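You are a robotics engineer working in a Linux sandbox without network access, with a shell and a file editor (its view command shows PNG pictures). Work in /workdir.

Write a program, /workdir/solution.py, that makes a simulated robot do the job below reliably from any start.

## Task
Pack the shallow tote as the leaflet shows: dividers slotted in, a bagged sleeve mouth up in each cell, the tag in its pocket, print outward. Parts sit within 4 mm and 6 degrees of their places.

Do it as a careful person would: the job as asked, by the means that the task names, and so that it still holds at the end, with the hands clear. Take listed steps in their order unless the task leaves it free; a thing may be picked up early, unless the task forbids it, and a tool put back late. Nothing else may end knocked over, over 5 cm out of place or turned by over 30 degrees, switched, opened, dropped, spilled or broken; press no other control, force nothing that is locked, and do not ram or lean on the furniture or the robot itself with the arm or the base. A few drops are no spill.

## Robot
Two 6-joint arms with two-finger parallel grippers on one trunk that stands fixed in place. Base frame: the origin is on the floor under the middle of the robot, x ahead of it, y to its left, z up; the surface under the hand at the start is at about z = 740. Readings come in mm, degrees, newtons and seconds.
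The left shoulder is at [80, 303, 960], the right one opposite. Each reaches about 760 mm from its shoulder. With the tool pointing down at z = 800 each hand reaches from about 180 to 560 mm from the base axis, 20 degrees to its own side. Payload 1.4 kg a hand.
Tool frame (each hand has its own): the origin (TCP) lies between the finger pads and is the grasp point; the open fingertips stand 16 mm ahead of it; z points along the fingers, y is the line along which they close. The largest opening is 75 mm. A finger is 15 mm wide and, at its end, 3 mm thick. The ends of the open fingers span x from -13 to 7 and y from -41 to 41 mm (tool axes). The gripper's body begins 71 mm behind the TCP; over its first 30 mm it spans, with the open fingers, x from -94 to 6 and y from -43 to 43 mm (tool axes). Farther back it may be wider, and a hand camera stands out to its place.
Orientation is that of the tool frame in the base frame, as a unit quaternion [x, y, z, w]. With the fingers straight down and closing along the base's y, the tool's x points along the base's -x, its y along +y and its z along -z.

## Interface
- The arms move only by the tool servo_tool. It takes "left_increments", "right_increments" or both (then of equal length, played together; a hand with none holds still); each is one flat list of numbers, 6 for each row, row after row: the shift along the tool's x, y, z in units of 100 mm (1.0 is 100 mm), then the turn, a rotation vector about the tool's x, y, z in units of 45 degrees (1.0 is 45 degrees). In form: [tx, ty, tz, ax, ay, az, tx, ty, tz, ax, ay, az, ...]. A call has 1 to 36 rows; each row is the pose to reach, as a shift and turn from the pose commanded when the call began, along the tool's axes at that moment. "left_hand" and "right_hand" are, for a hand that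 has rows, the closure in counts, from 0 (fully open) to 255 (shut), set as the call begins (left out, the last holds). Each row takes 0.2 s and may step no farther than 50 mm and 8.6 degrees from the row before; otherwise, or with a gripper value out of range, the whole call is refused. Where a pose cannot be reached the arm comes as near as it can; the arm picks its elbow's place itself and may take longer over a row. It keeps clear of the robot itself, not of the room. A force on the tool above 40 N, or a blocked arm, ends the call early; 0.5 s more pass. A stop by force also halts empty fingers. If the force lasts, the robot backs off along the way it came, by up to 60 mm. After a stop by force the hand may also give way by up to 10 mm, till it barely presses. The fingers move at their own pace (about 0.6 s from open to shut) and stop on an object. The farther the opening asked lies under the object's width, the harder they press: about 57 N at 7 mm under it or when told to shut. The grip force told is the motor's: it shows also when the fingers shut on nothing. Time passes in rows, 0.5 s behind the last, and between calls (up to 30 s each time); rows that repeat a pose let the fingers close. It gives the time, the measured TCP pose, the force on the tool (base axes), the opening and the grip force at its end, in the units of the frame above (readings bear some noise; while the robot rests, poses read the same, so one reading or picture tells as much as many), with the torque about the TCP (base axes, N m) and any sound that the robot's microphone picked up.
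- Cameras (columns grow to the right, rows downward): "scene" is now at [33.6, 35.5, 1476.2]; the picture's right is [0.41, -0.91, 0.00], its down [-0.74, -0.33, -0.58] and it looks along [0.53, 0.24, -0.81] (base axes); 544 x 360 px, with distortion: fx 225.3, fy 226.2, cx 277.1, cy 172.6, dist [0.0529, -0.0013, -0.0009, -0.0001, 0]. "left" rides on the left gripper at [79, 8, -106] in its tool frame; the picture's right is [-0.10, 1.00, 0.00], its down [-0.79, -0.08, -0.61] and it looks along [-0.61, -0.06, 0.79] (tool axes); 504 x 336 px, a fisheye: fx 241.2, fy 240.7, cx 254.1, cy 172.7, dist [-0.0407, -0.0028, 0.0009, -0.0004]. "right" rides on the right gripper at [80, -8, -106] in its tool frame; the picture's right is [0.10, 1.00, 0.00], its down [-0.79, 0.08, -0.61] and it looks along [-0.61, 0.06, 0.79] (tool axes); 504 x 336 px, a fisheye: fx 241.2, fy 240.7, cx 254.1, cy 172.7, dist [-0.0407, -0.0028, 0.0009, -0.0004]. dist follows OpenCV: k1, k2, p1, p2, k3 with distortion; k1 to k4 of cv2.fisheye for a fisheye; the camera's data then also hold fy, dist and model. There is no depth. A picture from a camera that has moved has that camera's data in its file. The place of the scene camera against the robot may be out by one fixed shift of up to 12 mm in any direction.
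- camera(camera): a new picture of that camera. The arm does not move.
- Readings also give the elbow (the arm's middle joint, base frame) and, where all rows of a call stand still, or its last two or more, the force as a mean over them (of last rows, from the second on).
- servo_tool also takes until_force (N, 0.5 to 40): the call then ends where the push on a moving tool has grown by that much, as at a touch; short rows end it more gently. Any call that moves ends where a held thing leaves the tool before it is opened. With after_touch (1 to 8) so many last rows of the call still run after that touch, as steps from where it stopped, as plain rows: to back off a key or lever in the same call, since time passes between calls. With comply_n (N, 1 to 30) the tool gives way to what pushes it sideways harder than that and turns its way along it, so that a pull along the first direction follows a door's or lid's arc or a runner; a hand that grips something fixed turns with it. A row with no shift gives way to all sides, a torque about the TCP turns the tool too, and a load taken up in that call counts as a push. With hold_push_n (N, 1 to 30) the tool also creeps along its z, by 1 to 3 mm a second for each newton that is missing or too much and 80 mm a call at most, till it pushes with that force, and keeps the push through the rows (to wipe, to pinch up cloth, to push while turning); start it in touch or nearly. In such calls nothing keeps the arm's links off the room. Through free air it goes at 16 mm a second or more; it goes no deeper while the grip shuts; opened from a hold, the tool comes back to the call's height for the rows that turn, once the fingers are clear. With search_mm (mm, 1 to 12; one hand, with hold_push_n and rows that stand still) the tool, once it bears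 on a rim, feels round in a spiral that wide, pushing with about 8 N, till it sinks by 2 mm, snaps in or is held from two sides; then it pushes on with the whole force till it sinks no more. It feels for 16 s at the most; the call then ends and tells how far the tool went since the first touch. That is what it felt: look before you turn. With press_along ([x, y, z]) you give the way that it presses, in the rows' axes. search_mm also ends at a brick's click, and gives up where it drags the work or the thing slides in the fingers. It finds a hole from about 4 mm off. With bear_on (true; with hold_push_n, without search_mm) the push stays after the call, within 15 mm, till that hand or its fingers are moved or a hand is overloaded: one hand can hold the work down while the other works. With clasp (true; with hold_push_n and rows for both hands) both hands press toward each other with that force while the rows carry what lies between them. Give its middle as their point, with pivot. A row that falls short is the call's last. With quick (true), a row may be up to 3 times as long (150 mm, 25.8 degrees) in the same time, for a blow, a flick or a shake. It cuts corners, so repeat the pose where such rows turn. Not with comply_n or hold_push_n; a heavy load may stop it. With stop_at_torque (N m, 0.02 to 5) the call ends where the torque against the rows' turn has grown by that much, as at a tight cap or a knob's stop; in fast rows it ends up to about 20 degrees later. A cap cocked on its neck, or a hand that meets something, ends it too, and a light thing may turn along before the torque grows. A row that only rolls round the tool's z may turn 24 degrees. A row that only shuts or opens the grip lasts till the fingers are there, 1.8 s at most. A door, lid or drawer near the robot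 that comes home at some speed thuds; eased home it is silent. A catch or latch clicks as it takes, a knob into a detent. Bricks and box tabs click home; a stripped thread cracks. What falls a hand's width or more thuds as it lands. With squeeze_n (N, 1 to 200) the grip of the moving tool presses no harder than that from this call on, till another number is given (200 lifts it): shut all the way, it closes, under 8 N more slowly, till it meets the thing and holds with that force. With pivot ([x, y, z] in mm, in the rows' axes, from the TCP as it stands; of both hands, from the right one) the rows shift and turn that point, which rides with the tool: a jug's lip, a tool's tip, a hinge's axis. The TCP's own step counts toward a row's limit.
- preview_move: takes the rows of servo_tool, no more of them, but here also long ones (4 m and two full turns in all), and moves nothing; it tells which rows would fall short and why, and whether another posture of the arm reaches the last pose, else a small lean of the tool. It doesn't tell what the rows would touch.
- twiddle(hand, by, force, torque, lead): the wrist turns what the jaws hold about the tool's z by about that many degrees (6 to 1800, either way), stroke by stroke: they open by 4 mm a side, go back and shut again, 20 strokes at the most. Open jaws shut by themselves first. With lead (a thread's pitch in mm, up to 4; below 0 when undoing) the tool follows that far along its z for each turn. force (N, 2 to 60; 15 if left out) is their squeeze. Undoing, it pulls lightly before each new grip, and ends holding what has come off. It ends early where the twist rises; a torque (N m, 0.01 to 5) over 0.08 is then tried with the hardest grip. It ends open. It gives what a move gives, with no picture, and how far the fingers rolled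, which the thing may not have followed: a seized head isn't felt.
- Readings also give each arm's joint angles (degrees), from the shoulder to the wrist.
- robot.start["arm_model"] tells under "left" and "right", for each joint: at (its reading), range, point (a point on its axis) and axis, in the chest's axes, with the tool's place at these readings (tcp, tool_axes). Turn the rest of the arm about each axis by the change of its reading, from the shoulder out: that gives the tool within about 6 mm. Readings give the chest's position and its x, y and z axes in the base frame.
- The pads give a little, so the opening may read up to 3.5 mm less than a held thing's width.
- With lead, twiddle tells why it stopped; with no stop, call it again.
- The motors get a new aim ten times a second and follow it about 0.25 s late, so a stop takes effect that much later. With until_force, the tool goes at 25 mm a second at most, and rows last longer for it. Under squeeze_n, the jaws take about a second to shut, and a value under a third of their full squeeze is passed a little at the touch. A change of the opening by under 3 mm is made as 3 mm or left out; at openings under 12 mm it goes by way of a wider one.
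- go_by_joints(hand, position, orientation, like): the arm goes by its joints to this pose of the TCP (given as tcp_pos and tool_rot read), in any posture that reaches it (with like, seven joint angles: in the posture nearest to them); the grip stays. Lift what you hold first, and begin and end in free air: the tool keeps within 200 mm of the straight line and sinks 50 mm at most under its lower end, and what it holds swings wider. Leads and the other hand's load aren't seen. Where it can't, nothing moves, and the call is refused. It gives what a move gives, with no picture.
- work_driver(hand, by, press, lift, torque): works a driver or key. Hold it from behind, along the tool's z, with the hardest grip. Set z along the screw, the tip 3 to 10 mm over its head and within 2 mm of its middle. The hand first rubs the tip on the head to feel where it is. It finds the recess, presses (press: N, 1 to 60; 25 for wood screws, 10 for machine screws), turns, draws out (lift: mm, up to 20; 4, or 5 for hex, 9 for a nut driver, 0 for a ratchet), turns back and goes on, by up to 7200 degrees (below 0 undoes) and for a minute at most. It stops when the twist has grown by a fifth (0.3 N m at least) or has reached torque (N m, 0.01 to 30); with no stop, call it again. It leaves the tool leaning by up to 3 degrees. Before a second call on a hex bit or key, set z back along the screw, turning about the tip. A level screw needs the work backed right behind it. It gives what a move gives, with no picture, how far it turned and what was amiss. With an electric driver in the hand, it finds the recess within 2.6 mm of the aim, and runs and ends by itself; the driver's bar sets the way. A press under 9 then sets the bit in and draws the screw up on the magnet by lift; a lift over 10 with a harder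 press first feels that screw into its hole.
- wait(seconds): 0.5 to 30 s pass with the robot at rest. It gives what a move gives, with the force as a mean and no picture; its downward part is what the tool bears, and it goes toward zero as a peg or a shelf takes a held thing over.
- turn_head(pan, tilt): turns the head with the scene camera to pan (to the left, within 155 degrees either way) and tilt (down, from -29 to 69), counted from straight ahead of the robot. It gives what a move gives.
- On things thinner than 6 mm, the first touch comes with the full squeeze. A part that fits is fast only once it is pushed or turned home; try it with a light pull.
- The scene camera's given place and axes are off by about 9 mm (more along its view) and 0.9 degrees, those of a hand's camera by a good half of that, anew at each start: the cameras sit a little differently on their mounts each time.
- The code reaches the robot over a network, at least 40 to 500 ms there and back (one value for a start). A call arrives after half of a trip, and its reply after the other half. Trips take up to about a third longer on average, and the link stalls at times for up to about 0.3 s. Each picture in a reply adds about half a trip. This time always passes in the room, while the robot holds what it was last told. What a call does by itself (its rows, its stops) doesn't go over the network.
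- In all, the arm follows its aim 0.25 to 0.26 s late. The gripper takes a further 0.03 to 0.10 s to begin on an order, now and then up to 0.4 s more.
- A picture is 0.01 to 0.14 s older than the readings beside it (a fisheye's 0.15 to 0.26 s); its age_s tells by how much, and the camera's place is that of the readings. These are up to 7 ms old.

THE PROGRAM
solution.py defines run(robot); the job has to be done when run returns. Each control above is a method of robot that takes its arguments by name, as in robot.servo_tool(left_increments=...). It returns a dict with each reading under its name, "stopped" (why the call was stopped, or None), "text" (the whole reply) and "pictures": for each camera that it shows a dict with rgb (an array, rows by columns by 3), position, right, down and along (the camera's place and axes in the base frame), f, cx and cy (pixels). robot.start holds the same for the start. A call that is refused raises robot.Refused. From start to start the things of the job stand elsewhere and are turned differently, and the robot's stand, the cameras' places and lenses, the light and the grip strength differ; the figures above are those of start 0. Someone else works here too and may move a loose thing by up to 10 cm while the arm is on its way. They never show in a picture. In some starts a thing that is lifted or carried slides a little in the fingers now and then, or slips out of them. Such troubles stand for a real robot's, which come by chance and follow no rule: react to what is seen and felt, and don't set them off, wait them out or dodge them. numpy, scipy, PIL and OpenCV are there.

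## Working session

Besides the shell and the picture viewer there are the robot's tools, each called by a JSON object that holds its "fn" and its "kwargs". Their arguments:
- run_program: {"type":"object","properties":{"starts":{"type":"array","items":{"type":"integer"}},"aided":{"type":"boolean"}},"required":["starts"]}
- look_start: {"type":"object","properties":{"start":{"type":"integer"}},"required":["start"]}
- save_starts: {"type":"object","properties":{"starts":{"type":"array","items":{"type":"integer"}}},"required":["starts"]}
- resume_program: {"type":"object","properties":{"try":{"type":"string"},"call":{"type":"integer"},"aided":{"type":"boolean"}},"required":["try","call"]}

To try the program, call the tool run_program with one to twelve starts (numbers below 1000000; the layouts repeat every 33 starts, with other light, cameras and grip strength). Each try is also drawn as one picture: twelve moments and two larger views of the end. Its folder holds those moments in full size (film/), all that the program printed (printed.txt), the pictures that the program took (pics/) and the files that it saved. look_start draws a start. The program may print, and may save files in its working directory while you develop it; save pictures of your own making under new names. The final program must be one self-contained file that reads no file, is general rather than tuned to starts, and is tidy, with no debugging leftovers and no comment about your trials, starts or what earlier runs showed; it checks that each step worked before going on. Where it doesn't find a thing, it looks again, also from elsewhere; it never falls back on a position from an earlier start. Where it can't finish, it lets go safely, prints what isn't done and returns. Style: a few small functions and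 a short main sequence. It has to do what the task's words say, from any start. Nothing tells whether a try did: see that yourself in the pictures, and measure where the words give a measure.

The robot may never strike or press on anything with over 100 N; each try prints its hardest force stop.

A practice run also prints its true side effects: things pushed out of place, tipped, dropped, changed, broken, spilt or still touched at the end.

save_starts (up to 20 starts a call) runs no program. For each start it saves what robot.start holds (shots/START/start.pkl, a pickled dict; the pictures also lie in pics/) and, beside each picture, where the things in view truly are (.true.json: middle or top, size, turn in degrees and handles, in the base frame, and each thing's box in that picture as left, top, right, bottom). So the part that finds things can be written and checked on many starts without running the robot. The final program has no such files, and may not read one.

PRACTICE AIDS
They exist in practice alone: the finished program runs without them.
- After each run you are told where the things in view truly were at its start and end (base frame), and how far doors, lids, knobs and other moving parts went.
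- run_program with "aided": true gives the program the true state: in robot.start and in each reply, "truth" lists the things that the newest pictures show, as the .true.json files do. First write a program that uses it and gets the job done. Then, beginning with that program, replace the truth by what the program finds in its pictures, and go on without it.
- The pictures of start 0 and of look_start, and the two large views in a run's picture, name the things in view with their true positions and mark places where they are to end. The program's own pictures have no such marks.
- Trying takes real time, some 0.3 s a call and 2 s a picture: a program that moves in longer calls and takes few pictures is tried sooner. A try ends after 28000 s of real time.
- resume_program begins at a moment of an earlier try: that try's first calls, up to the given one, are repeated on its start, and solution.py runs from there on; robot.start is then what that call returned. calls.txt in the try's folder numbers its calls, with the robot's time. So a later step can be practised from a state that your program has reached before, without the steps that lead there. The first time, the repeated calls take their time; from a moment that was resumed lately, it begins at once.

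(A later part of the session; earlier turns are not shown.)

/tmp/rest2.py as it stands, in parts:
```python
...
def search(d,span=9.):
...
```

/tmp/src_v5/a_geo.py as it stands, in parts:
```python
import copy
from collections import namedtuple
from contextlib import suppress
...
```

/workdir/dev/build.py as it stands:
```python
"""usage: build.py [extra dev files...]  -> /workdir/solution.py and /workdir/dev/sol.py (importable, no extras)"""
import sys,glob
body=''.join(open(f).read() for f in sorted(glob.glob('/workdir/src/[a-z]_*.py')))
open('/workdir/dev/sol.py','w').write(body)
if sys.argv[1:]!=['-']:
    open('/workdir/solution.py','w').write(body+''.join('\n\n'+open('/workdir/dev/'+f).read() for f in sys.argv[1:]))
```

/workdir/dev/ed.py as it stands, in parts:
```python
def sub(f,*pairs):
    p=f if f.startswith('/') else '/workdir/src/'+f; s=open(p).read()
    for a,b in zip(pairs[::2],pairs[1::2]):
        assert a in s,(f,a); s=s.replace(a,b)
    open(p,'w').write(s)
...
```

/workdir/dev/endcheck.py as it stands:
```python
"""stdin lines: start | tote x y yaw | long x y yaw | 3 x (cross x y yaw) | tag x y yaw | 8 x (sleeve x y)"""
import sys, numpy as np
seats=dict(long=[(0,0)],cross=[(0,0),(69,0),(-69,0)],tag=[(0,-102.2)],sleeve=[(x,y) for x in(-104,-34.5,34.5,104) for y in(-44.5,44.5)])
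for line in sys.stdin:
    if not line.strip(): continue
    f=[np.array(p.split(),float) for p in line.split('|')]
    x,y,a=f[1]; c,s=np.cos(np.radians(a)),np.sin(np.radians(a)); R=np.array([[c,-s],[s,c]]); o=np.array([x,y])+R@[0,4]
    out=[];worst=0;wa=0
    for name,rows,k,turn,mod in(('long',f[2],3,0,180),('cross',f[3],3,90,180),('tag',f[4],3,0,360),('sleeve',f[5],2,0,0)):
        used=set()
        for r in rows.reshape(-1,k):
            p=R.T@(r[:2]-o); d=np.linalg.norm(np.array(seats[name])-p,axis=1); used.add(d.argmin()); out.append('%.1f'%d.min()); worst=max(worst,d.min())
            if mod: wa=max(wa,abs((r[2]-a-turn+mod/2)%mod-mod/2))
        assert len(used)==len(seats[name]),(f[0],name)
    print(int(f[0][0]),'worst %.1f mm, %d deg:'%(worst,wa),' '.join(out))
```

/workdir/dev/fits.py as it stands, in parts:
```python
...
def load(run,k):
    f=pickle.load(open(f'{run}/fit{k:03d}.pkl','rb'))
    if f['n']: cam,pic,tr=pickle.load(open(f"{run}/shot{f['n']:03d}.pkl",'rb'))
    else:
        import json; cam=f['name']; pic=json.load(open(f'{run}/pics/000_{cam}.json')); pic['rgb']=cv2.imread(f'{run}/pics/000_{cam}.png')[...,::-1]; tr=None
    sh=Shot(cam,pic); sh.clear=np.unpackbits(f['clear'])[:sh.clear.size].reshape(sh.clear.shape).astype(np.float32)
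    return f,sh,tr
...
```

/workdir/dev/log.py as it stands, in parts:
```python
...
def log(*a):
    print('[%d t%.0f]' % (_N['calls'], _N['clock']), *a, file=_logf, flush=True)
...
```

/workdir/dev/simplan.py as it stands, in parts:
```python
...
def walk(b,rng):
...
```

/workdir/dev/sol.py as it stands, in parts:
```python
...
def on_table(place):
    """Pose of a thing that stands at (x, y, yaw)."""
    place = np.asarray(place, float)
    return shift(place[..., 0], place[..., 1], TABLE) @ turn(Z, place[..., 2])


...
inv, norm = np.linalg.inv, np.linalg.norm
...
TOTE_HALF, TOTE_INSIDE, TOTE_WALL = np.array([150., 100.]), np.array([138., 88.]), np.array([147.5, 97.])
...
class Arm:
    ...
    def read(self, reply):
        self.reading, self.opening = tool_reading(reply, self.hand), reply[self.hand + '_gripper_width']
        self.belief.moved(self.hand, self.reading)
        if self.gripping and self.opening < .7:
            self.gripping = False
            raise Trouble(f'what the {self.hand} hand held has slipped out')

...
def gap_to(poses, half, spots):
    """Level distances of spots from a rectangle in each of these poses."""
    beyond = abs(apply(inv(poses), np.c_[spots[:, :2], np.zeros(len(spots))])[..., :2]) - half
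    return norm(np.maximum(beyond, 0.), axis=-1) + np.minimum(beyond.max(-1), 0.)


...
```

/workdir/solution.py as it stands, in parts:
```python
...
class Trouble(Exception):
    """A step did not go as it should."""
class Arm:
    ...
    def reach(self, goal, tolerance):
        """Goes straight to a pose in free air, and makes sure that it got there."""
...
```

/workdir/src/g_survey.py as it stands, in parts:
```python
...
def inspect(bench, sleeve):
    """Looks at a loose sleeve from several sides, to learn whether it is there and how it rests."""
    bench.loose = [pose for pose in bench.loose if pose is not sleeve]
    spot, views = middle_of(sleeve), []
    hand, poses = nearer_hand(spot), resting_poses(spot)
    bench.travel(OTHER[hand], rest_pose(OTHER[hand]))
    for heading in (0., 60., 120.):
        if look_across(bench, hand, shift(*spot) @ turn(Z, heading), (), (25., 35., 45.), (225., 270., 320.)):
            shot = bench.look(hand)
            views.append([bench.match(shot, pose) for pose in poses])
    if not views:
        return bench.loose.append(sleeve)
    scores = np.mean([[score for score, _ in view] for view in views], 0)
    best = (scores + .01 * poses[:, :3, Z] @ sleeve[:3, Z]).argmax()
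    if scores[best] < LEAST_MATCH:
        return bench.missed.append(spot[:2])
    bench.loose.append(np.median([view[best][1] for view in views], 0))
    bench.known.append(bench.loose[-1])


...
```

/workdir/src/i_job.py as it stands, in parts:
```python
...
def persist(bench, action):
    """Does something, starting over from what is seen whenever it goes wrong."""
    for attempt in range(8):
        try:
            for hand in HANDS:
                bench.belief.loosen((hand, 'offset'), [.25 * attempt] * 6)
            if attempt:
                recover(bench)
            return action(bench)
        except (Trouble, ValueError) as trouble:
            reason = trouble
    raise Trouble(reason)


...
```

```bash
cd /workdir; python dev/build.py -; python - <<'E'
import ast,re,collections
s=open('dev/sol.py').read(); t=ast.parse(s)
names=collections.Counter(re.findall(r'[A-Za-z_]\w*',s))
for n in ast.walk(t):
    if isinstance(n,(ast.FunctionDef,ast.ClassDef)) and names[n.name]<2: print('unused',n.name)
    if isinstance(n,ast.Name) and isinstance(n.ctx,ast.Store) and names[n.id]<2: print('unused var',n.id,n.lineno)
    if isinstance(n,ast.arg) and names[n.arg]<2: print('unused arg',n.arg,n.lineno)
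for f in ast.walk(t):
    if isinstance(f,ast.FunctionDef):
        used={n.id for n in ast.walk(f) if isinstance(n,ast.Name) and isinstance(n.ctx,ast.Load)}
        for a in f.args.args:
            if a.arg not in used and a.arg!='self': print('arg',f.name,a.arg)
        for n in ast.walk(f):
            if isinstance(n,ast.Name) and isinstance(n.ctx,ast.Store) and n.id not in used and n.id!='_': print('local',f.name,n.id)
        if f.end_lineno-f.lineno>24: print('long',f.name,f.end_lineno-f.lineno)
L=s.splitlines(); print(len(L),[(i+1,len(l)) for i,l in enumerate(L) if len(l)>135])
print([l for l in L if '#' in l and not l.startswith('# ---')])
E
```

```text
unused run
unused __getitem__
long fit_edges 42
long observe 25
1825 [(273, 136), (292, 136), (300, 137), (848, 136), (934, 138), (1365, 138), (1395, 140)]
['# Lengths are in mm and angles in degrees. Poses are 4 x 4 matrices, or arrays of them.', "# The tote's frame is on the table under its middle, with the pocket toward -y.", "# A flat part's frame is in the middle of its top edge, x along it, and a tag's print faces -y.", "# A sleeve's frame is in the middle of its mouth.", '# edges(eye) gives rows of point, direction, and the side on which the feature is higher.', '# turns: how a part may be turned in its seat; clip: where it stands in the stand.', '        self.loose = []                         # poses of the sleeves on the table', '        self.known = []                         # the same, as they were when a sleeve was last handled', '        self.missed = []                        # spots that held no sleeve', '        self.stray = None                       # pose in the tote of the next part, if it lies there out of its seat', '        self.tracked = self.holder = None       # the part last seen, and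 the hand that holds it', '        self.bounds = None                      # the low and the high corner of the free part of the table', '        self.sleeves_hand = None                # the hand on whose side the sleeves lie, across the tote from the stand', '        self.busy = False                       # a part has been taken and not yet seen in its new place']
```

```bash
cd /workdir; python - <<'E'
import glob,re,pickle,numpy as np,os,sys
sys.path.insert(0,'dev'); from sol import *
for f in sorted(glob.glob('runs/0[12389]*/log.txt')):
    L=open(f).read().splitlines(); d=os.path.dirname(f)
    for i,l in enumerate(L):
        if '!!' in l and 'slipped out' in l and ('set_in_cell' in l or 'set_down' in l):
            n=int(l[1:].split()[0])
            shots=sorted(int(s[-7:-4]) for s in glob.glob(d+'/shot*.pkl'))
            S={k:pickle.load(open(d+'/shot%03d.pkl'%k,'rb')) for k in shots if abs(k-n)<400}
            after=next(S[k][2] for k in S if k>n and S[k][0]=='scene')
            if not after: continue
            g=[j for j in range(i) if '] grip' in L[j] and ' 0.0 ' in L[j]][-1]
            pick=np.array(re.search(r'\[([-\d ]+)\] miss',[x for x in L[:g] if '] mv ' in x][-1]).group(1).split(),float)
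            goal=np.array(re.search(r'\[([-\d ]+)\] miss',[x for x in L[:i] if '] mv ' in x][-1]).group(1).split(),float)
            before=np.array([t['centre'] for k in S if k<n and S[k][2] for t in S[k][2] if 'sleeve' in t['name'] and norm(np.array(t['centre'][:2])-pick[:2])>28])
            sl=np.array([t['centre'] for t in after if 'sleeve' in t['name']])
            new=sl[np.argmax([norm(before-c,axis=1).min() for c in sl])]
            to=[t for t in after if 'blue tote' in t['name']][0]; T=on_table([*to['centre'][:2],to['yaw']])
            print(d[5:],'rows',L[i-1].split()[4] if ' mv ' in L[i-1] else '?','moved %.0f of %.0f'%(norm(new[:2]-pick[:2]),norm(goal[:2]-pick[:2])),'gap to tote %.0f (pick %.0f)'%tuple(gap_to(T,TOTE_HALF,np.array([new,pick]))),new)
E
```

```text
018_start14 rows 9 moved 11 of 117 gap to tote 86 (pick 78) [348. -50. 755.]
018_start14 rows 11 moved 24 of 214 gap to tote 95 (pick 115) [531. 289. 755.]
019_start38 rows 17 moved 10 of 109 gap to tote 50 (pick 56) [421. 134. 755.]
019_start52 rows 18 moved 26 of 408 gap to tote 184 (pick 190) [614. 328. 755.]
019_start55 rows 14 moved 65 of 259 gap to tote 57 (pick 90) [388. 108. 755.]
019_start55 rows 22 moved 23 of 400 gap to tote 267 (pick 281) [340. 486. 755.]
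021_start37 rows 19 moved 10 of 455 gap to tote 173 (pick 182) [524. 457. 755.]
022_start61 rows 7 moved 55 of 62 gap to tote 143 (pick 95) [288.  92. 755.]
022_start65 rows 16 moved 94 of 325 gap to tote 185 (pick 264) [514. 328. 767.]
022_start65 rows 20 moved 16 of 352 gap to tote 80 (pick 70) [547. 295. 755.]
023_start66 rows 18 moved 8 of 396 gap to tote 326 (pick 334) [519. 582. 755.]
023_start72 rows 9 moved 18 of 140 gap to tote 63 (pick 80) [268.  -8. 755.]
023_start76 rows 17 moved 23 of 348 gap to tote 201 (pick 183) [325. 366. 755.]
023_start76 rows 9 moved 45 of 107 gap to tote 156 (pick 154) [623. 378. 755.]
023_start79 rows 8 moved 29 of 100 gap to tote 215 (pick 219) [667. 254. 755.]
026_start102 rows 16 moved 8 of 290 gap to tote 77 (pick 81) [551. 249. 755.]
029_start20 rows 32 moved 13 of 5 gap to tote 330 (pick 330) [441. 409. 764.]
030_start102 rows 11 moved 6 of 206 gap to tote 54 (pick 59) [292. -18. 755.]
030_start102 rows 19 moved 16 of 290 gap to tote 102 (pick 113) [296. 338. 755.]
030_start102 rows 11 moved 17 of 174 gap to tote 56 (pick 70) [591.  71. 755.]
030_start114 rows 16 moved 9 of 275 gap to tote 80 (pick 88) [420. 198. 755.]
030_start114 rows 22 moved 128 of 479 gap to tote 128 (pick 226) [472. 229. 755.]
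```

```bash
cd /workdir; python - <<'E'
import sys; sys.path.insert(0,'dev')
from ed import *
sub('g_survey.py',
'''    """Looks at a loose sleeve from several sides, to learn whether it is there and how it rests."""
''',
'''    """Looks at a loose sleeve from several sides, to learn whether it is there and how it rests.

    A sleeve that is upside down also shows most lines of an upright one, so upright has to win by a margin.
    """
''',
"best = (scores + .01 * poses[:, :3, Z] @ sleeve[:3, Z]).argmax()",
"best = (scores + .01 * poses[:, :3, Z] @ sleeve[:3, Z] - .03 * poses[:, Z, Z]).argmax()")
sub('i_job.py',
'''            return action(bench)
        except (Trouble, ValueError) as trouble:
            reason = trouble
    raise Trouble(reason)
''',
'''            return action(bench)
        except (Trouble, ValueError) as trouble:
            print(f'Setback: {trouble}.')
    raise Trouble('there were too many setbacks in one step')
''')
sub('a_geo.py','import copy\n','''"""Packs the shallow tote: the long divider, three cross dividers, a sleeve in each cell, and the tag.

Edge models of the things are fitted to the pictures, and a Kalman filter learns from the fits both where the things
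are and how far the arms and cameras are off. The tote is dragged where a seat is out of reach. Each part is watched
as it goes in and looked at once it is let go; after a setback the table is looked over afresh.
"""
import copy
''')
E
python dev/build.py; python -c "import solution"; head -12 solution.py; tail -45 solution.py; grep -n "truth\|pickle\|open(" solution.py; cp solution.py dev/solution_v6.py; rm -rf dev/src_v6; cp -r src dev/src_v6
```

```text
"""Packs the shallow tote: the long divider, three cross dividers, a sleeve in each cell, and the tag.

Edge models of the things are fitted to the pictures, and a Kalman filter learns from the fits both where the things
are and how far the arms and cameras are off. The tote is dragged where a seat is out of reach. Each part is watched
as it goes in and looked at once it is let go; after a setback the table is looked over afresh.
"""
import copy
from collections import namedtuple
from contextlib import suppress
from functools import partial

import cv2
        bench.placed.append(bench.todo.pop(0))
        return True


def persist(bench, action):
    """Does something, starting over from what is seen whenever it goes wrong."""
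    for attempt in range(8):
        try:
            for hand in HANDS:
                bench.belief.loosen((hand, 'offset'), [.25 * attempt] * 6)
            if attempt:
                recover(bench)
            return action(bench)
        except (Trouble, ValueError) as trouble:
            print(f'Setback: {trouble}.')
    raise Trouble('there were too many setbacks in one step')


def let_go(bench):
    """Lowers what a hand still holds until it touches, opens the hand, and takes both arms away."""
    if bench.holder:
        arm = bench.arms[bench.holder]
        with suppress(Trouble):
            lowered = shift(z=TABLE + bench.tracked.size[Z] - bench.part[Z, 3]) @ arm.aim
            arm.servo(straight(arm.aim, lowered, SLOW), until_force=10.)
        with suppress(Trouble):
            bench.release(60.)
    for _ in range(3):
        with suppress(Trouble):
            return bench.rest()


def run(robot):
    bench = Bench(robot)
    calibrate(bench)
    try:
        persist(bench, survey)
        for _ in range(len(STEPS) + 10):
            if not persist(bench, next_step):
                break
    except Trouble as trouble:
        print(f'Stopped: {trouble}.')
    let_go(bench)
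    if bench.todo:
        print('Not in place:', ', '.join(step.part.name for step in bench.todo))
```

{"fn": "run_program", "kwargs": {"starts": [118,119,120,121,122,123,124,125,126,127,128,129]}}

```text
start 118: the program ran to its end; ended at 540 s after 326 calls; force stops 0; side effects: none; picture: runs/031_start118/film.png
truly, at the start (base frame, mm): shallow blue tote middle [342.0, 149.0, 770.0], turned 94.0 degrees; long divider middle [453.0, -122.0, 768.0], turned -3.0 degrees; cross divider middle [501.0, -173.0, 768.0], turned -3.0 degrees; cross divider middle [498.0, -221.0, 768.0], turned -3.0 degrees; cross divider middle [495.0, -269.0, 768.0], turned -3.0 degrees; green tote tag middle [333.0, -223.0, 783.0], turned -93.0 degrees; small bagged sleeve middle [422.0, 360.0, 755.0], turned 19.0 degrees; small bagged sleeve middle [309.0, 378.0, 755.0], turned -13.0 degrees; small bagged sleeve middle [521.0, 500.0, 755.0], turned 127.0 degrees; small bagged sleeve middle [264.0, 600.0, 755.0], turned 158.0 degrees; small bagged sleeve middle [427.0, 554.0, 755.0], turned -26.0 degrees; small bagged sleeve middle [296.0, 462.0, 755.0], turned -73.0 degrees; small bagged sleeve middle [557.0, 129.0, 755.0], turned -43.0 degrees; small bagged sleeve middle [621.0, 345.0, 755.0], turned -108.0 degrees; divider stand middle [447.0, -194.0, 753.0], turned -93.0 degrees; yellow grease tin middle [315.0, -745.0, 755.0], turned -100.0 degrees
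truly, at the end (base frame, mm): shallow blue tote middle [419.0, 58.0, 770.0], turned 5.0 degrees; long divider middle [419.0, 62.0, 764.0], turned 5.0 degrees; cross divider middle [418.0, 62.0, 764.0], turned 95.0 degrees; cross divider middle [350.0, 55.0, 764.0], turned 95.0 degrees; cross divider middle [487.0, 68.0, 764.0], turned 95.0 degrees; green tote tag middle [428.0, -40.0, 785.0], turned 5.0 degrees; small bagged sleeve middle [389.0, 13.0, 759.0], turned 11.0 degrees; small bagged sleeve middle [524.0, 27.0, 759.0], turned -81.0 degrees; small bagged sleeve middle [311.0, 96.0, 759.0], turned 119.0 degrees; small bagged sleeve middle [319.0, 9.0, 759.0], turned 119.0 degrees; small bagged sleeve middle [517.0, 116.0, 759.0], turned -49.0 degrees; small bagged sleeve middle [457.0, 21.0, 759.0], turned -96.0 degrees; small bagged sleeve middle [448.0, 109.0, 759.0], turned -6.0 degrees; small bagged sleeve middle [379.0, 103.0, 759.0], turned -86.0 degrees; yellow grease tin middle [315.0, -745.0, 755.0], turned -100.0 degrees; blue bearing box middle [270.0, -840.0, 751.0], turned -84.0 degrees

start 119: the program ran to its end; ended at 710 s after 409 calls; force stops 0; side effects: none; picture: runs/031_start119/film.png
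truly, at the start (base frame, mm): shallow blue tote middle [491.0, -47.0, 770.0], turned -5.0 degrees; long divider middle [502.0, -307.0, 768.0], turned 12.0 degrees; cross divider middle [561.0, -344.0, 768.0], turned 12.0 degrees; cross divider middle [570.0, -391.0, 768.0], turned 12.0 degrees; cross divider middle [580.0, -438.0, 768.0], turned 12.0 degrees; green tote tag middle [411.0, -435.0, 783.0], turned -78.0 degrees; small bagged sleeve middle [427.0, 124.0, 755.0], turned -92.0 degrees; small bagged sleeve middle [336.0, 300.0, 755.0], turned -18.0 degrees; small bagged sleeve middle [426.0, 425.0, 755.0], turned 37.0 degrees; small bagged sleeve middle [302.0, 412.0, 755.0], turned 76.0 degrees; small bagged sleeve middle [503.0, 225.0, 755.0], turned -99.0 degrees; small bagged sleeve middle [571.0, 340.0, 755.0], turned 96.0 degrees; small bagged sleeve middle [600.0, 204.0, 755.0], turned 26.0 degrees; small bagged sleeve middle [419.0, 240.0, 755.0], turned 129.0 degrees; divider stand middle [514.0, -378.0, 753.0], turned -78.0 degrees
truly, at the end (base frame, mm): shallow blue tote middle [476.0, 73.0, 770.0], turned 29.0 degrees; long divider middle [474.0, 77.0, 764.0], turned 29.0 degrees; cross divider middle [474.0, 77.0, 764.0], turned 120.0 degrees; cross divider middle [413.0, 43.0, 764.0], turned 120.0 degrees; cross divider middle [533.0, 111.0, 764.0], turned 120.0 degrees; green tote tag middle [524.0, -12.0, 785.0], turned 30.0 degrees; small bagged sleeve middle [465.0, 21.0, 759.0], turned -78.0 degrees; small bagged sleeve middle [524.0, 55.0, 759.0], turned -18.0 degrees; small bagged sleeve middle [540.0, 168.0, 759.0], turned 56.0 degrees; small bagged sleeve middle [585.0, 90.0, 759.0], turned 31.0 degrees; small bagged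 sleeve middle [483.0, 132.0, 759.0], turned -39.0 degrees; small bagged sleeve middle [422.0, 99.0, 759.0], turned 142.0 degrees; small bagged sleeve middle [362.0, 64.0, 759.0], turned 86.0 degrees; small bagged sleeve middle [405.0, -14.0, 759.0], turned 173.0 degrees
Setback: a sleeve is not where it was.
Setback: the sleeve is not in the middle of its seat.

start 120: the program ran to its end; ended at 694 s after 402 calls; force stops 1, the hardest at 40 N; side effects: none; picture: runs/031_start120/film.png
truly, at the start (base frame, mm): shallow blue tote middle [469.0, 45.0, 770.0], turned -95.0 degrees; long divider middle [439.0, -223.0, 768.0], turned -10.0 degrees; cross divider middle [480.0, -279.0, 768.0], turned -10.0 degrees; cross divider middle [472.0, -326.0, 768.0], turned -10.0 degrees; cross divider middle [464.0, -373.0, 768.0], turned -10.0 degrees; green tote tag middle [308.0, -308.0, 783.0], turned -100.0 degrees; small bagged sleeve middle [552.0, 257.0, 755.0], turned -103.0 degrees; small bagged sleeve middle [623.0, 516.0, 755.0], turned -56.0 degrees; small bagged sleeve middle [404.0, 304.0, 755.0], turned 34.0 degrees; small bagged sleeve middle [295.0, 137.0, 755.0], turned -111.0 degrees; small bagged sleeve middle [281.0, 249.0, 755.0], turned -37.0 degrees; small bagged sleeve middle [445.0, 462.0, 755.0], turned 138.0 degrees; small bagged sleeve middle [636.0, 248.0, 755.0], turned -167.0 degrees; small bagged sleeve middle [299.0, 376.0, 755.0], turned -160.0 degrees; divider stand middle [424.0, -293.0, 753.0], turned -100.0 degrees
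truly, at the end (base frame, mm): shallow blue tote middle [449.0, 43.0, 770.0], turned -89.0 degrees; long divider middle [453.0, 43.0, 764.0], turned 91.0 degrees; cross divider middle [453.0, 43.0, 764.0], turned 1.0 degrees; cross divider middle [453.0, 111.0, 764.0], turned 1.0 degrees; cross divider middle [455.0, -26.0, 764.0], turned 1.0 degrees; green tote tag middle [351.0, 42.0, 785.0], turned -89.0 degrees; small bagged sleeve middle [496.0, 78.0, 759.0], turned 169.0 degrees; small bagged sleeve middle [411.0, -62.0, 759.0], turned -175.0 degrees; small bagged sleeve middle [499.0, -61.0, 759.0], turned -39.0 degrees; small bagged sleeve middle [407.0, 145.0, 759.0], turned -32.0 degrees; small bagged sleeve middle [408.0, 7.0, 759.0], turned -66.0 degrees; small bagged sleeve middle [498.0, 8.0, 759.0], turned 34.0 degrees; small bagged sleeve middle [496.0, 147.0, 759.0], turned 119.0 degrees; small bagged sleeve middle [407.0, 76.0, 759.0], turned 68.0 degrees; yellow grease tin middle [365.0, -795.0, 755.0], turned -100.0 degrees; blue bearing box middle [320.0, -890.0, 751.0], turned -84.0 degrees
Setback: the left arm stopped: stopped in row 1 (left hand): the force on the tool passed its limit at 40 N (the readings are from after the stop); the commanded pose is now the measured one.
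Setback: a sleeve is not where it was.

start 121: the program ran to its end; ended at 832 s after 446 calls; force stops 0; side effects: none; picture: runs/031_start121/film.png
truly, at the start (base frame, mm): shallow blue tote middle [545.0, 109.0, 770.0], turned -85.0 degrees; long divider middle [492.0, -174.0, 768.0], turned 27.0 degrees; cross divider middle [558.0, -195.0, 768.0], turned 27.0 degrees; cross divider middle [580.0, -237.0, 768.0], turned 27.0 degrees; cross divider middle [601.0, -280.0, 768.0], turned 27.0 degrees; green tote tag middle [438.0, -322.0, 783.0], turned -63.0 degrees; small bagged sleeve middle [655.0, 414.0, 755.0], turned 56.0 degrees; small bagged sleeve middle [429.0, 332.0, 755.0], turned -107.0 degrees; small bagged sleeve middle [298.0, 366.0, 755.0], turned -44.0 degrees; small bagged sleeve middle [717.0, 287.0, 755.0], turned -19.0 degrees; small bagged sleeve middle [633.0, 528.0, 755.0], turned -44.0 degrees; small bagged sleeve middle [343.0, 491.0, 755.0], turned 135.0 degrees; small bagged sleeve middle [362.0, 166.0, 755.0], turned 47.0 degrees; small bagged sleeve middle [338.0, 279.0, 755.0], turned -15.0 degrees; divider stand middle [522.0, -240.0, 753.0], turned -63.0 degrees; yellow grease tin middle [415.0, -745.0, 755.0], turned -100.0 degrees
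truly, at the end (base frame, mm): shallow blue tote middle [455.0, 65.0, 770.0], turned -70.0 degrees; long divider middle [459.0, 67.0, 764.0], turned 110.0 degrees; cross divider middle [459.0, 67.0, 764.0], turned 20.0 degrees; cross divider middle [435.0, 132.0, 764.0], turned 20.0 degrees; cross divider middle [482.0, 2.0, 764.0], turned 20.0 degrees; green tote tag middle [362.0, 31.0, 785.0], turned -70.0 degrees; small bagged sleeve middle [452.0, -45.0, 759.0], turned -43.0 degrees; small bagged sleeve middle [490.0, 116.0, 759.0], turned 169.0 degrees; small bagged sleeve middle [382.0, 151.0, 759.0], turned -143.0 degrees; small bagged sleeve middle [405.0, 85.0, 759.0], turned -118.0 degrees; small bagged sleeve middle [429.0, 20.0, 759.0], turned -142.0 degrees; small bagged sleeve middle [512.0, 50.0, 759.0], turned 7.0 degrees; small bagged sleeve middle [464.0, 180.0, 759.0], turned 128.0 degrees; small bagged sleeve middle [534.0, -15.0, 759.0], turned -38.0 degrees; yellow grease tin middle [415.0, -745.0, 755.0], turned -100.0 degrees; blue bearing box middle [370.0, -840.0, 751.0], turned -84.0 degrees

start 122: the program ran to its end; ended at 534 s after 339 calls; force stops 0; side effects: none; picture: runs/031_start122/film.png
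truly, at the start (base frame, mm): shallow blue tote middle [379.0, 154.0, 770.0], turned 179.0 degrees; long divider middle [462.0, -77.0, 768.0], turned -29.0 degrees; cross divider middle [483.0, -143.0, 768.0], turned -29.0 degrees; cross divider middle [460.0, -185.0, 768.0], turned -29.0 degrees; cross divider middle [437.0, -227.0, 768.0], turned -29.0 degrees; green tote tag middle [310.0, -116.0, 783.0], turned -119.0 degrees; small bagged sleeve middle [236.0, 405.0, 755.0], turned -13.0 degrees; small bagged sleeve middle [337.0, 346.0, 755.0], turned 135.0 degrees; small bagged sleeve middle [303.0, 636.0, 755.0], turned 55.0 degrees; small bagged sleeve middle [240.0, 307.0, 755.0], turned 9.0 degrees; small bagged sleeve middle [541.0, 314.0, 755.0], turned 113.0 degrees; small bagged sleeve middle [430.0, 394.0, 755.0], turned -15.0 degrees; small bagged sleeve middle [511.0, 407.0, 755.0], turned 31.0 degrees; small bagged sleeve middle [423.0, 476.0, 755.0], turned 66.0 degrees; divider stand middle [425.0, -139.0, 753.0], turned -119.0 degrees; yellow grease tin middle [315.0, -745.0, 755.0], turned -100.0 degrees
truly, at the end (base frame, mm): shallow blue tote middle [425.0, 244.0, 770.0], turned 109.0 degrees; long divider middle [422.0, 243.0, 764.0], turned -71.0 degrees; cross divider middle [422.0, 243.0, 764.0], turned 19.0 degrees; cross divider middle [445.0, 177.0, 764.0], turned 19.0 degrees; cross divider middle [399.0, 308.0, 764.0], turned 19.0 degrees; green tote tag middle [518.0, 275.0, 785.0], turned 109.0 degrees; small bagged sleeve middle [453.0, 290.0, 759.0], turned 156.0 degrees; small bagged sleeve middle [474.0, 225.0, 759.0], turned 48.0 degrees; small bagged sleeve middle [368.0, 262.0, 759.0], turned -77.0 degrees;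 small bagged sleeve middle [429.0, 356.0, 759.0], turned -18.0 degrees; small bagged sleeve middle [414.0, 129.0, 759.0], turned 27.0 degrees; small bagged sleeve middle [498.0, 161.0, 759.0], turned -101.0 degrees; small bagged sleeve middle [391.0, 197.0, 759.0], turned -40.0 degrees; small bagged sleeve middle [344.0, 325.0, 759.0], turned -35.0 degrees; yellow grease tin middle [315.0, -745.0, 755.0], turned -100.0 degrees; blue bearing box middle [270.0, -840.0, 751.0], turned -84.0 degrees
Setback: the left arm stopped: row 3 (row 3: the arm would meet the other arm; short by 4.0 mm and 1.0 degrees).

start 123: the program ran to its end; ended at 648 s after 350 calls; force stops 0; side effects: none; picture: runs/031_start123/film.png
truly, at the start (base frame, mm): shallow blue tote middle [412.0, -23.0, 770.0], turned -89.0 degrees; long divider middle [423.0, -308.0, 768.0], turned 11.0 degrees; cross divider middle [481.0, -346.0, 768.0], turned 11.0 degrees; cross divider middle [490.0, -393.0, 768.0], turned 11.0 degrees; cross divider middle [499.0, -440.0, 768.0], turned 11.0 degrees; green tote tag middle [330.0, -434.0, 783.0], turned -79.0 degrees; small bagged sleeve middle [292.0, 419.0, 755.0], turned -41.0 degrees; small bagged sleeve middle [217.0, 242.0, 755.0], turned 75.0 degrees; small bagged sleeve middle [256.0, 139.0, 755.0], turned -167.0 degrees; small bagged sleeve middle [228.0, -65.0, 755.0], turned 166.0 degrees; small bagged sleeve middle [590.0, 270.0, 755.0], turned -116.0 degrees; small bagged sleeve middle [403.0, 213.0, 755.0], turned 112.0 degrees; small bagged sleeve middle [486.0, 230.0, 755.0], turned -147.0 degrees; small bagged sleeve middle [584.0, -99.0, 755.0], turned 64.0 degrees; divider stand middle [434.0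, -379.0, 753.0], turned -79.0 degrees
truly, at the end (base frame, mm): shallow blue tote middle [350.0, -43.0, 770.0], turned -71.0 degrees; long divider middle [354.0, -42.0, 764.0], turned 109.0 degrees; cross divider middle [355.0, -42.0, 764.0], turned 20.0 degrees; cross divider middle [332.0, 23.0, 764.0], turned 19.0 degrees; cross divider middle [378.0, -107.0, 764.0], turned 19.0 degrees; green tote tag middle [257.0, -75.0, 785.0], turned -70.0 degrees; small bagged sleeve middle [277.0, 41.0, 759.0], turned -141.0 degrees; small bagged sleeve middle [346.0, -156.0, 759.0], turned 50.0 degrees; small bagged sleeve middle [300.0, -26.0, 759.0], turned -132.0 degrees; small bagged sleeve middle [407.0, -60.0, 759.0], turned -144.0 degrees; small bagged sleeve middle [362.0, 69.0, 759.0], turned -171.0 degrees; small bagged sleeve middle [431.0, -127.0, 759.0], turned 72.0 degrees; small bagged sleeve middle [383.0, 5.0, 759.0], turned 158.0 degrees; small bagged sleeve middle [324.0, -89.0, 759.0], turned -21.0 degrees; divider stand middle [434.0, -379.0, 753.0], turned -79.0 degrees

start 124: the program ran to its end; ended at 617 s after 340 calls; force stops 0; side effects: none; picture: runs/031_start124/film.png
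truly, at the start (base frame, mm): shallow blue tote middle [431.0, 37.0, 770.0], turned -172.0 degrees; long divider middle [504.0, -167.0, 768.0], turned 0.0 degrees; cross divider middle [553.0, -215.0, 768.0], turned 0.0 degrees; cross divider middle [553.0, -263.0, 768.0], turned 0.0 degrees; cross divider middle [553.0, -311.0, 768.0], turned 0.0 degrees; green tote tag middle [388.0, -273.0, 783.0], turned -90.0 degrees; small bagged sleeve middle [490.0, 472.0, 755.0], turned 93.0 degrees; small bagged sleeve middle [470.0, 237.0, 755.0], turned -168.0 degrees; small bagged sleeve middle [466.0, 394.0, 755.0], turned -1.0 degrees; small bagged sleeve middle [350.0, 240.0, 755.0], turned -110.0 degrees; small bagged sleeve middle [318.0, 623.0, 755.0], turned -113.0 degrees; small bagged sleeve middle [606.0, 275.0, 755.0], turned 126.0 degrees; small bagged sleeve middle [364.0, 376.0, 755.0], turned 44.0 degrees; small bagged sleeve middle [582.0, 441.0, 755.0], turned 83.0 degrees; divider stand middle [501.0, -239.0, 753.0], turned -90.0 degrees; yellow grease tin middle [365.0, -745.0, 755.0], turned -100.0 degrees
truly, at the end (base frame, mm): shallow blue tote middle [405.0, 24.0, 770.0], turned -165.0 degrees; long divider middle [406.0, 20.0, 764.0], turned 15.0 degrees; cross divider middle [407.0, 21.0, 764.0], turned 105.0 degrees; cross divider middle [473.0, 39.0, 764.0], turned 105.0 degrees; cross divider middle [340.0, 3.0, 764.0], turned 105.0 degrees; green tote tag middle [379.0, 119.0, 785.0], turned -164.0 degrees; small bagged sleeve middle [384.0, -31.0, 759.0], turned 76.0 degrees; small bagged sleeve middle [495.0, 90.0, 759.0], turned -139.0 degrees; small bagged sleeve middle [318.0, -50.0, 759.0], turned -3.0 degrees; small bagged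 sleeve middle [295.0, 36.0, 759.0], turned -81.0 degrees; small bagged sleeve middle [429.0, 73.0, 759.0], turned -144.0 degrees; small bagged sleeve middle [517.0, 4.0, 759.0], turned 94.0 degrees; small bagged sleeve middle [360.0, 55.0, 759.0], turned 43.0 degrees; small bagged sleeve middle [452.0, -14.0, 759.0], turned 67.0 degrees; yellow grease tin middle [365.0, -745.0, 755.0], turned -100.0 degrees; blue bearing box middle [320.0, -840.0, 751.0], turned -84.0 degrees

start 125: the program ran to its end; ended at 557 s after 321 calls; force stops 0; side effects: none; picture: runs/031_start125/film.png
truly, at the start (base frame, mm): shallow blue tote middle [460.0, -5.0, 770.0], turned -19.0 degrees; long divider middle [444.0, -217.0, 768.0], turned -9.0 degrees; cross divider middle [486.0, -272.0, 768.0], turned -9.0 degrees; cross divider middle [478.0, -320.0, 768.0], turned -9.0 degrees; cross divider middle [471.0, -367.0, 768.0], turned -9.0 degrees; green tote tag middle [314.0, -305.0, 783.0], turned -99.0 degrees; small bagged sleeve middle [476.0, 294.0, 755.0], turned -155.0 degrees; small bagged sleeve middle [360.0, 268.0, 755.0], turned 157.0 degrees; small bagged sleeve middle [603.0, 379.0, 755.0], turned 56.0 degrees; small bagged sleeve middle [569.0, 290.0, 755.0], turned 2.0 degrees; small bagged sleeve middle [398.0, 409.0, 755.0], turned -65.0 degrees; small bagged sleeve middle [306.0, 496.0, 755.0], turned -28.0 degrees; small bagged sleeve middle [467.0, 200.0, 755.0], turned -42.0 degrees; small bagged sleeve middle [517.0, 457.0, 755.0], turned -27.0 degrees; divider stand middle [430.0, -288.0, 753.0], turned -99.0 degrees; yellow grease tin middle [365.0, -795.0, 755.0], turned -100.0 degrees
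truly, at the end (base frame, mm): shallow blue tote middle [426.0, 35.0, 770.0], turned -21.0 degrees; long divider middle [428.0, 38.0, 764.0], turned -21.0 degrees; cross divider middle [427.0, 38.0, 764.0], turned 69.0 degrees; cross divider middle [363.0, 62.0, 764.0], turned 69.0 degrees; cross divider middle [492.0, 14.0, 764.0], turned 69.0 degrees; green tote tag middle [393.0, -57.0, 785.0], turned -21.0 degrees; small bagged sleeve middle [541.0, 44.0, 759.0], turned -160.0 degrees; small bagged sleeve middle [444.0, -15.0, 759.0], turned 153.0 degrees; small bagged sleeve middle [510.0, -40.0, 759.0], turned 7.0 degrees; small bagged sleeve middle [347.0, 116.0, 759.0], turned -2.0 degrees; small bagged sleeve middle [314.0, 35.0, 759.0], turned -99.0 degrees; small bagged sleeve middle [379.0, 10.0, 759.0], turned -78.0 degrees; small bagged sleeve middle [476.0, 68.0, 759.0], turned -47.0 degrees; small bagged sleeve middle [410.0, 93.0, 759.0], turned -47.0 degrees; yellow grease tin middle [365.0, -795.0, 755.0], turned -100.0 degrees; blue bearing box middle [320.0, -890.0, 751.0], turned -84.0 degrees

start 126: the program ran to its end; ended at 845 s after 510 calls; force stops 0; side effects: none; picture: runs/031_start126/film.png
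truly, at the start (base frame, mm): shallow blue tote middle [496.0, 30.0, 770.0], turned 117.0 degrees; long divider middle [483.0, -218.0, 768.0], turned -5.0 degrees; cross divider middle [528.0, -270.0, 768.0], turned -5.0 degrees; cross divider middle [524.0, -318.0, 768.0], turned -5.0 degrees; cross divider middle [519.0, -366.0, 768.0], turned -5.0 degrees; green tote tag middle [358.0, -314.0, 783.0], turned -95.0 degrees; small bagged sleeve middle [484.0, 588.0, 755.0], turned -108.0 degrees; small bagged sleeve middle [440.0, 387.0, 755.0], turned 162.0 degrees; small bagged sleeve middle [504.0, 298.0, 755.0], turned -9.0 degrees; small bagged sleeve middle [316.0, 411.0, 755.0], turned -19.0 degrees; small bagged sleeve middle [714.0, 460.0, 755.0], turned 37.0 degrees; small bagged sleeve middle [629.0, 398.0, 755.0], turned 140.0 degrees; small bagged sleeve middle [631.0, 277.0, 755.0], turned 166.0 degrees; small bagged sleeve middle [390.0, 520.0, 755.0], turned -149.0 degrees; divider stand middle [474.0, -289.0, 753.0], turned -95.0 degrees
truly, at the end (base frame, mm): shallow blue tote middle [412.0, 20.0, 770.0], turned -101.0 degrees; long divider middle [415.0, 19.0, 764.0], turned 78.0 degrees; cross divider middle [415.0, 19.0, 764.0], turned -11.0 degrees; cross divider middle [429.0, 86.0, 764.0], turned -11.0 degrees; cross divider middle [401.0, -48.0, 764.0], turned -11.0 degrees; green tote tag middle [316.0, 38.0, 785.0], turned -101.0 degrees; small bagged sleeve middle [479.0, 113.0, 759.0], turned -76.0 degrees; small bagged sleeve middle [439.0, -92.0, 759.0], turned 76.0 degrees; small bagged sleeve middle [466.0, 45.0, 759.0], turned -127.0 degrees; small bagged sleeve middle [392.0, 130.0, 759.0], turned -150.0 degrees; small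 bagged sleeve middle [378.0, 61.0, 759.0], turned -80.0 degrees; small bagged sleeve middle [366.0, -4.0, 759.0], turned 8.0 degrees; small bagged sleeve middle [352.0, -74.0, 759.0], turned 50.0 degrees; small bagged sleeve middle [453.0, -24.0, 759.0], turned -101.0 degrees; yellow grease tin middle [415.0, -795.0, 755.0], turned -100.0 degrees
Setback: the sleeve is not in the middle of its seat.
Setback: the sleeve is not in the middle of its seat.
Setback: the sleeve is not in the middle of its seat.

start 127: the program ran to its end; ended at 952 s after 444 calls; force stops 0; side effects: none; picture: runs/031_start127/film.png
truly, at the start (base frame, mm): shallow blue tote middle [515.0, -13.0, 770.0], turned 79.0 degrees; long divider middle [453.0, -252.0, 768.0], turned -10.0 degrees; cross divider middle [494.0, -308.0, 768.0], turned -10.0 degrees; cross divider middle [486.0, -355.0, 768.0], turned -10.0 degrees; cross divider middle [478.0, -403.0, 768.0], turned -10.0 degrees; green tote tag middle [322.0, -338.0, 783.0], turned -100.0 degrees; small bagged sleeve middle [339.0, 60.0, 755.0], turned -162.0 degrees; small bagged sleeve middle [440.0, 242.0, 755.0], turned -142.0 degrees; small bagged sleeve middle [377.0, 359.0, 755.0], turned -125.0 degrees; small bagged sleeve middle [527.0, 331.0, 755.0], turned -84.0 degrees; small bagged sleeve middle [295.0, 245.0, 755.0], turned -155.0 degrees; small bagged sleeve middle [338.0, 471.0, 755.0], turned 79.0 degrees; small bagged sleeve middle [525.0, 202.0, 755.0], turned -113.0 degrees; small bagged sleeve middle [329.0, 163.0, 755.0], turned -108.0 degrees; divider stand middle [438.0, -323.0, 753.0], turned -100.0 degrees
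truly, at the end (base frame, mm): shallow blue tote middle [419.0, -16.0, 770.0], turned 58.0 degrees; long divider middle [416.0, -15.0, 764.0], turned 58.0 degrees; cross divider middle [416.0, -14.0, 764.0], turned -32.0 degrees; cross divider middle [379.0, -73.0, 764.0], turned -32.0 degrees; cross divider middle [453.0, 43.0, 764.0], turned -32.0 degrees; green tote tag middle [503.0, -68.0, 785.0], turned 58.0 degrees; small bagged sleeve middle [434.0, -68.0, 759.0], turned -46.0 degrees; small bagged sleeve middle [397.0, 39.0, 759.0], turned -71.0 degrees; small bagged sleeve middle [399.0, -125.0, 759.0], turned 91.0 degrees; small bagged sleeve middle [361.0, -19.0, 759.0], turned 154.0 degrees; small bagged sleeve middle [511.0, 51.0, 759.0], turned 97.0 degrees; small bagged sleeve middle [436.0, 99.0, 759.0], turned -74.0 degrees; small bagged sleeve middle [324.0, -78.0, 759.0], turned 124.0 degrees; small bagged sleeve middle [471.0, -9.0, 759.0], turned -126.0 degrees; yellow grease tin middle [365.0, -845.0, 755.0], turned -100.0 degrees
Setback: the sleeve is not in the middle of its seat.
Setback: what the left hand held has slipped out.

start 128: the program ran to its end; ended at 513 s after 301 calls; force stops 0; side effects: none; picture: runs/031_start128/film.png
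truly, at the start (base frame, mm): shallow blue tote middle [483.0, -48.0, 770.0], turned -149.0 degrees; long divider middle [463.0, -280.0, 768.0], turned 10.0 degrees; cross divider middle [521.0, -318.0, 768.0], turned 10.0 degrees; cross divider middle [530.0, -365.0, 768.0], turned 10.0 degrees; cross divider middle [538.0, -412.0, 768.0], turned 10.0 degrees; green tote tag middle [369.0, -406.0, 783.0], turned -80.0 degrees; small bagged sleeve middle [489.0, 214.0, 755.0], turned 68.0 degrees; small bagged sleeve middle [562.0, 491.0, 755.0], turned -93.0 degrees; small bagged sleeve middle [455.0, 411.0, 755.0], turned 66.0 degrees; small bagged sleeve middle [341.0, 395.0, 755.0], turned 126.0 degrees; small bagged sleeve middle [424.0, 318.0, 755.0], turned -82.0 degrees; small bagged sleeve middle [507.0, 333.0, 755.0], turned 96.0 degrees; small bagged sleeve middle [583.0, 298.0, 755.0], turned -78.0 degrees; small bagged sleeve middle [586.0, 179.0, 755.0], turned 118.0 degrees; divider stand middle [474.0, -351.0, 753.0], turned -80.0 degrees
truly, at the end (base frame, mm): shallow blue tote middle [428.0, 16.0, 770.0], turned -106.0 degrees; long divider middle [432.0, 15.0, 764.0], turned 74.0 degrees; cross divider middle [432.0, 15.0, 764.0], turned -16.0 degrees; cross divider middle [452.0, 81.0, 764.0], turned -16.0 degrees; cross divider middle [413.0, -51.0, 764.0], turned -16.0 degrees; green tote tag middle [333.0, 43.0, 785.0], turned -107.0 degrees; small bagged sleeve middle [417.0, 126.0, 759.0], turned -23.0 degrees; small bagged sleeve middle [485.0, 37.0, 759.0], turned 160.0 degrees; small bagged sleeve middle [398.0, 60.0, 759.0], turned -55.0 degrees; small bagged sleeve middle [361.0, -72.0, 759.0], turned 170.0 degrees; small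 bagged sleeve middle [379.0, -5.0, 759.0], turned 172.0 degrees; small bagged sleeve middle [446.0, -97.0, 759.0], turned 6.0 degrees; small bagged sleeve middle [465.0, -30.0, 759.0], turned -154.0 degrees; small bagged sleeve middle [503.0, 103.0, 759.0], turned 16.0 degrees; yellow grease tin middle [415.0, -845.0, 755.0], turned -100.0 degrees

start 129: the program ran to its end; ended at 642 s after 378 calls; force stops 0; side effects: none; picture: runs/031_start129/film.png
truly, at the start (base frame, mm): shallow blue tote middle [449.0, 134.0, 770.0], turned -55.0 degrees; long divider middle [425.0, -129.0, 768.0], turned 3.0 degrees; cross divider middle [478.0, -174.0, 768.0], turned 3.0 degrees; cross divider middle [480.0, -222.0, 768.0], turned 3.0 degrees; cross divider middle [483.0, -270.0, 768.0], turned 3.0 degrees; green tote tag middle [316.0, -243.0, 783.0], turned -87.0 degrees; small bagged sleeve middle [601.0, 596.0, 755.0], turned -27.0 degrees; small bagged sleeve middle [370.0, 532.0, 755.0], turned 156.0 degrees; small bagged sleeve middle [341.0, 638.0, 755.0], turned 48.0 degrees; small bagged sleeve middle [385.0, 393.0, 755.0], turned 103.0 degrees; small bagged sleeve middle [468.0, 499.0, 755.0], turned 107.0 degrees; small bagged sleeve middle [273.0, 409.0, 755.0], turned 68.0 degrees; small bagged sleeve middle [633.0, 405.0, 755.0], turned 150.0 degrees; small bagged sleeve middle [536.0, 397.0, 755.0], turned -69.0 degrees; divider stand middle [427.0, -201.0, 753.0], turned -87.0 degrees; yellow grease tin middle [365.0, -695.0, 755.0], turned -100.0 degrees
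truly, at the end (base frame, mm): shallow blue tote middle [408.0, 119.0, 770.0], turned -69.0 degrees; long divider middle [412.0, 121.0, 764.0], turned 111.0 degrees; cross divider middle [413.0, 121.0, 764.0], turned 21.0 degrees; cross divider middle [388.0, 186.0, 764.0], turned 21.0 degrees; cross divider middle [437.0, 57.0, 764.0], turned 21.0 degrees; green tote tag middle [317.0, 86.0, 785.0], turned -69.0 degrees; small bagged sleeve middle [382.0, 72.0, 759.0], turned -157.0 degrees; small bagged sleeve middle [491.0, 39.0, 759.0], turned 56.0 degrees; small bagged sleeve middle [465.0, 105.0, 759.0], turned -81.0 degrees; small bagged sleeve middle [334.0, 203.0, 759.0], turned 18.0 degrees; small bagged sleeve middle [441.0, 169.0, 759.0], turned -8.0 degrees; small bagged sleeve middle [357.0, 138.0, 759.0], turned -47.0 degrees; small bagged sleeve middle [407.0, 8.0, 759.0], turned 51.0 degrees; small bagged sleeve middle [417.0, 234.0, 759.0], turned -138.0 degrees; yellow grease tin middle [365.0, -695.0, 755.0], turned -100.0 degrees; blue bearing box middle [320.0, -790.0, 751.0], turned -84.0 degrees
Setback: what the left hand held has slipped out.
Setback: the sleeve is not in the middle of its seat.
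```

```bash
cd /workdir; python dev/endcheck.py <<'E'
118|419 58 5|419 62 5|418 62 95 350 55 95 487 68 95|428 -40 5|389 13 524 27 311 96 319 9 517 116 457 21 448 109 379 103
119|476 73 29|474 77 29|474 77 120 413 43 120 533 111 120|524 -12 30|465 21 524 55 540 168 585 90 483 132 422 99 362 64 405 -14
120|449 43 -89|453 43 91|453 43 1 453 111 1 455 -26 1|351 42 -89|496 78 411 -62 499 -61 407 145 408 7 498 8 496 147 407 76
121|455 65 -70|459 67 110|459 67 20 435 132 20 482 2 20|362 31 -70|452 -45 490 116 382 151 405 85 429 20 512 50 464 180 534 -15
122|425 244 109|422 243 -71|422 243 19 445 177 19 399 308 19|518 275 109|453 290 474 225 368 262 429 356 414 129 498 161 391 197 344 325
123|350 -43 -71|354 -42 109|355 -42 20 332 23 19 378 -107 19|257 -75 -70|277 41 346 -156 300 -26 407 -60 362 69 431 -127 383 5 324 -89
124|405 24 -165|406 20 15|407 21 105 473 39 105 340 3 105|379 119 -164|384 -31 495 90 318 -50 295 36 429 73 517 4 360 55 452 -14
125|426 35 -21|428 38 -21|427 38 69 363 62 69 492 14 69|393 -57 -21|541 44 444 -15 510 -40 347 116 314 35 379 10 476 68 410 93
126|412 20 -101|415 19 78|415 19 -11 429 86 -11 401 -48 -11|316 38 -101|479 113 439 -92 466 45 392 130 378 61 366 -4 352 -74 453 -24
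127|419 -16 58|416 -15 58|416 -14 -32 379 -73 -32 453 43 -32|503 -68 58|434 -68 397 39 399 -125 361 -19 511 51 436 99 324 -78 471 -9
128|428 16 -106|432 15 74|432 15 -16 452 81 -16 413 -51 -16|333 43 -107|417 126 485 37 398 60 361 -72 379 -5 446 -97 465 -30 503 103
129|408 119 -69|412 121 111|413 121 21 388 186 21 437 57 21|317 86 -69|382 72 491 39 465 105 334 203 441 169 357 138 407 8 417 234
E
cat dev/endsheet.py; python dev/endsheet.py '031*'; head -5 runs/031_start120/calls.txt | cut -c1-200; grep -n -i "stop\|turn_head" runs/031_start120/calls.txt runs/031_start122/calls.txt | cut -c1-160
```

```text
118 worst 2.2 mm, 0 deg: 0.3 0.7 1.0 0.4 0.5 1.8 2.2 1.3 0.4 1.5 0.4 1.2 1.4
119 worst 4.1 mm, 1 deg: 0.5 0.5 0.7 1.8 1.0 0.5 1.9 4.1 2.6 0.4 0.4 1.1 1.2
120 worst 1.6 mm, 0 deg: 0.1 0.1 1.6 0.8 0.7 1.0 0.7 0.9 1.3 1.4 1.4 0.9 1.2
121 worst 2.4 mm, 0 deg: 0.7 0.7 0.8 0.6 0.8 1.7 2.3 2.2 1.4 1.3 0.9 1.2 2.4
122 worst 2.3 mm, 0 deg: 0.8 0.8 1.4 0.3 1.0 1.0 0.7 1.2 0.6 1.3 2.3 1.5 2.0
123 worst 2.5 mm, 1 deg: 0.4 1.3 0.9 1.8 0.2 1.4 1.5 2.5 0.2 2.1 1.9 1.7 1.1
124 worst 1.5 mm, 1 deg: 0.1 1.3 1.1 0.9 0.6 0.8 0.0 0.9 1.0 1.5 1.0 1.4 1.1
125 worst 2.2 mm, 0 deg: 0.9 0.9 1.5 0.1 2.2 1.1 0.4 1.4 1.7 0.7 0.5 0.4 1.2
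126 worst 2.2 mm, 1 deg: 1.0 1.0 1.0 1.8 0.8 0.5 1.0 0.4 0.2 1.0 2.2 0.5 0.9
127 worst 3.2 mm, 0 deg: 1.2 0.4 0.6 1.8 0.7 1.7 0.8 1.0 1.5 2.6 3.2 1.3 1.0
128 worst 1.5 mm, 1 deg: 0.2 0.2 1.2 0.5 0.6 1.4 1.5 0.7 1.0 1.1 0.3 0.5 0.5
129 worst 2.3 mm, 0 deg: 0.6 1.4 1.5 1.1 2.3 0.6 0.5 1.0 1.8 0.4 1.5 0.8 1.1
"""usage: endsheet.py glob -> /tmp/a.png: the last-but-one look-down picture of each run, cropped round the tote"""
import sys,glob,cv2,numpy as np
tiles=[]
for run in sorted(glob.glob('/workdir/runs/'+sys.argv[1])):
    ps=sorted(glob.glob(run+'/pics/*.png'),key=lambda p:int(p.split('/')[-1].split('_')[0]))
    for p in (ps[-4],ps[-1]):
        im=cv2.imread(p); f=im.astype(float); m=((f[...,0]-f[...,2])>.5*(f[...,0]+10))&(f[...,0]>60)
        n,l,st,_=cv2.connectedComponentsWithStats(cv2.dilate(m.astype(np.uint8),np.ones((9,9),np.uint8)))
        x,y,w,h,_=st[1+st[1:,4].argmax()]; c=im[y:y+h,x:x+w]; s=min(400/w,300/h); c=cv2.resize(c,None,fx=s,fy=s,interpolation=cv2.INTER_CUBIC)
        t=np.zeros((300,400,3),np.uint8); t[:c.shape[0],:c.shape[1]]=c[:300,:400]; cv2.putText(t,run.split('_')[-1],(2,14),0,.5,(0,255,255),1); tiles.append(t)
while len(tiles)%4: tiles.append(tiles[0]*0)
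cv2.imwrite('/tmp/a.png',np.vstack([np.hstack(tiles[i:i+4]) for i in range(0,len(tiles),4)]))
1 5.7 s servo_tool
2 9.9 s servo_tool
3 11.1 s turn_head
4 11.2 s camera
5 18.5 s servo_tool
runs/031_start120/calls.txt:3:3 11.1 s turn_head
runs/031_start120/calls.txt:65:65 122.4 s turn_head
runs/031_start120/calls.txt:248:248 403.6 s turn_head
runs/031_start120/calls.txt:253:253 416.8 s turn_head
runs/031_start120/calls.txt:301:301 491.4 s turn_head
runs/031_start122/calls.txt:3:3 8.9 s turn_head
runs/031_start122/calls.txt:70:70 125.1 s turn_head
runs/031_start122/calls.txt:142:142 241.1 s turn_head
runs/031_start122/calls.txt:287:287 450.7 s turn_head
```

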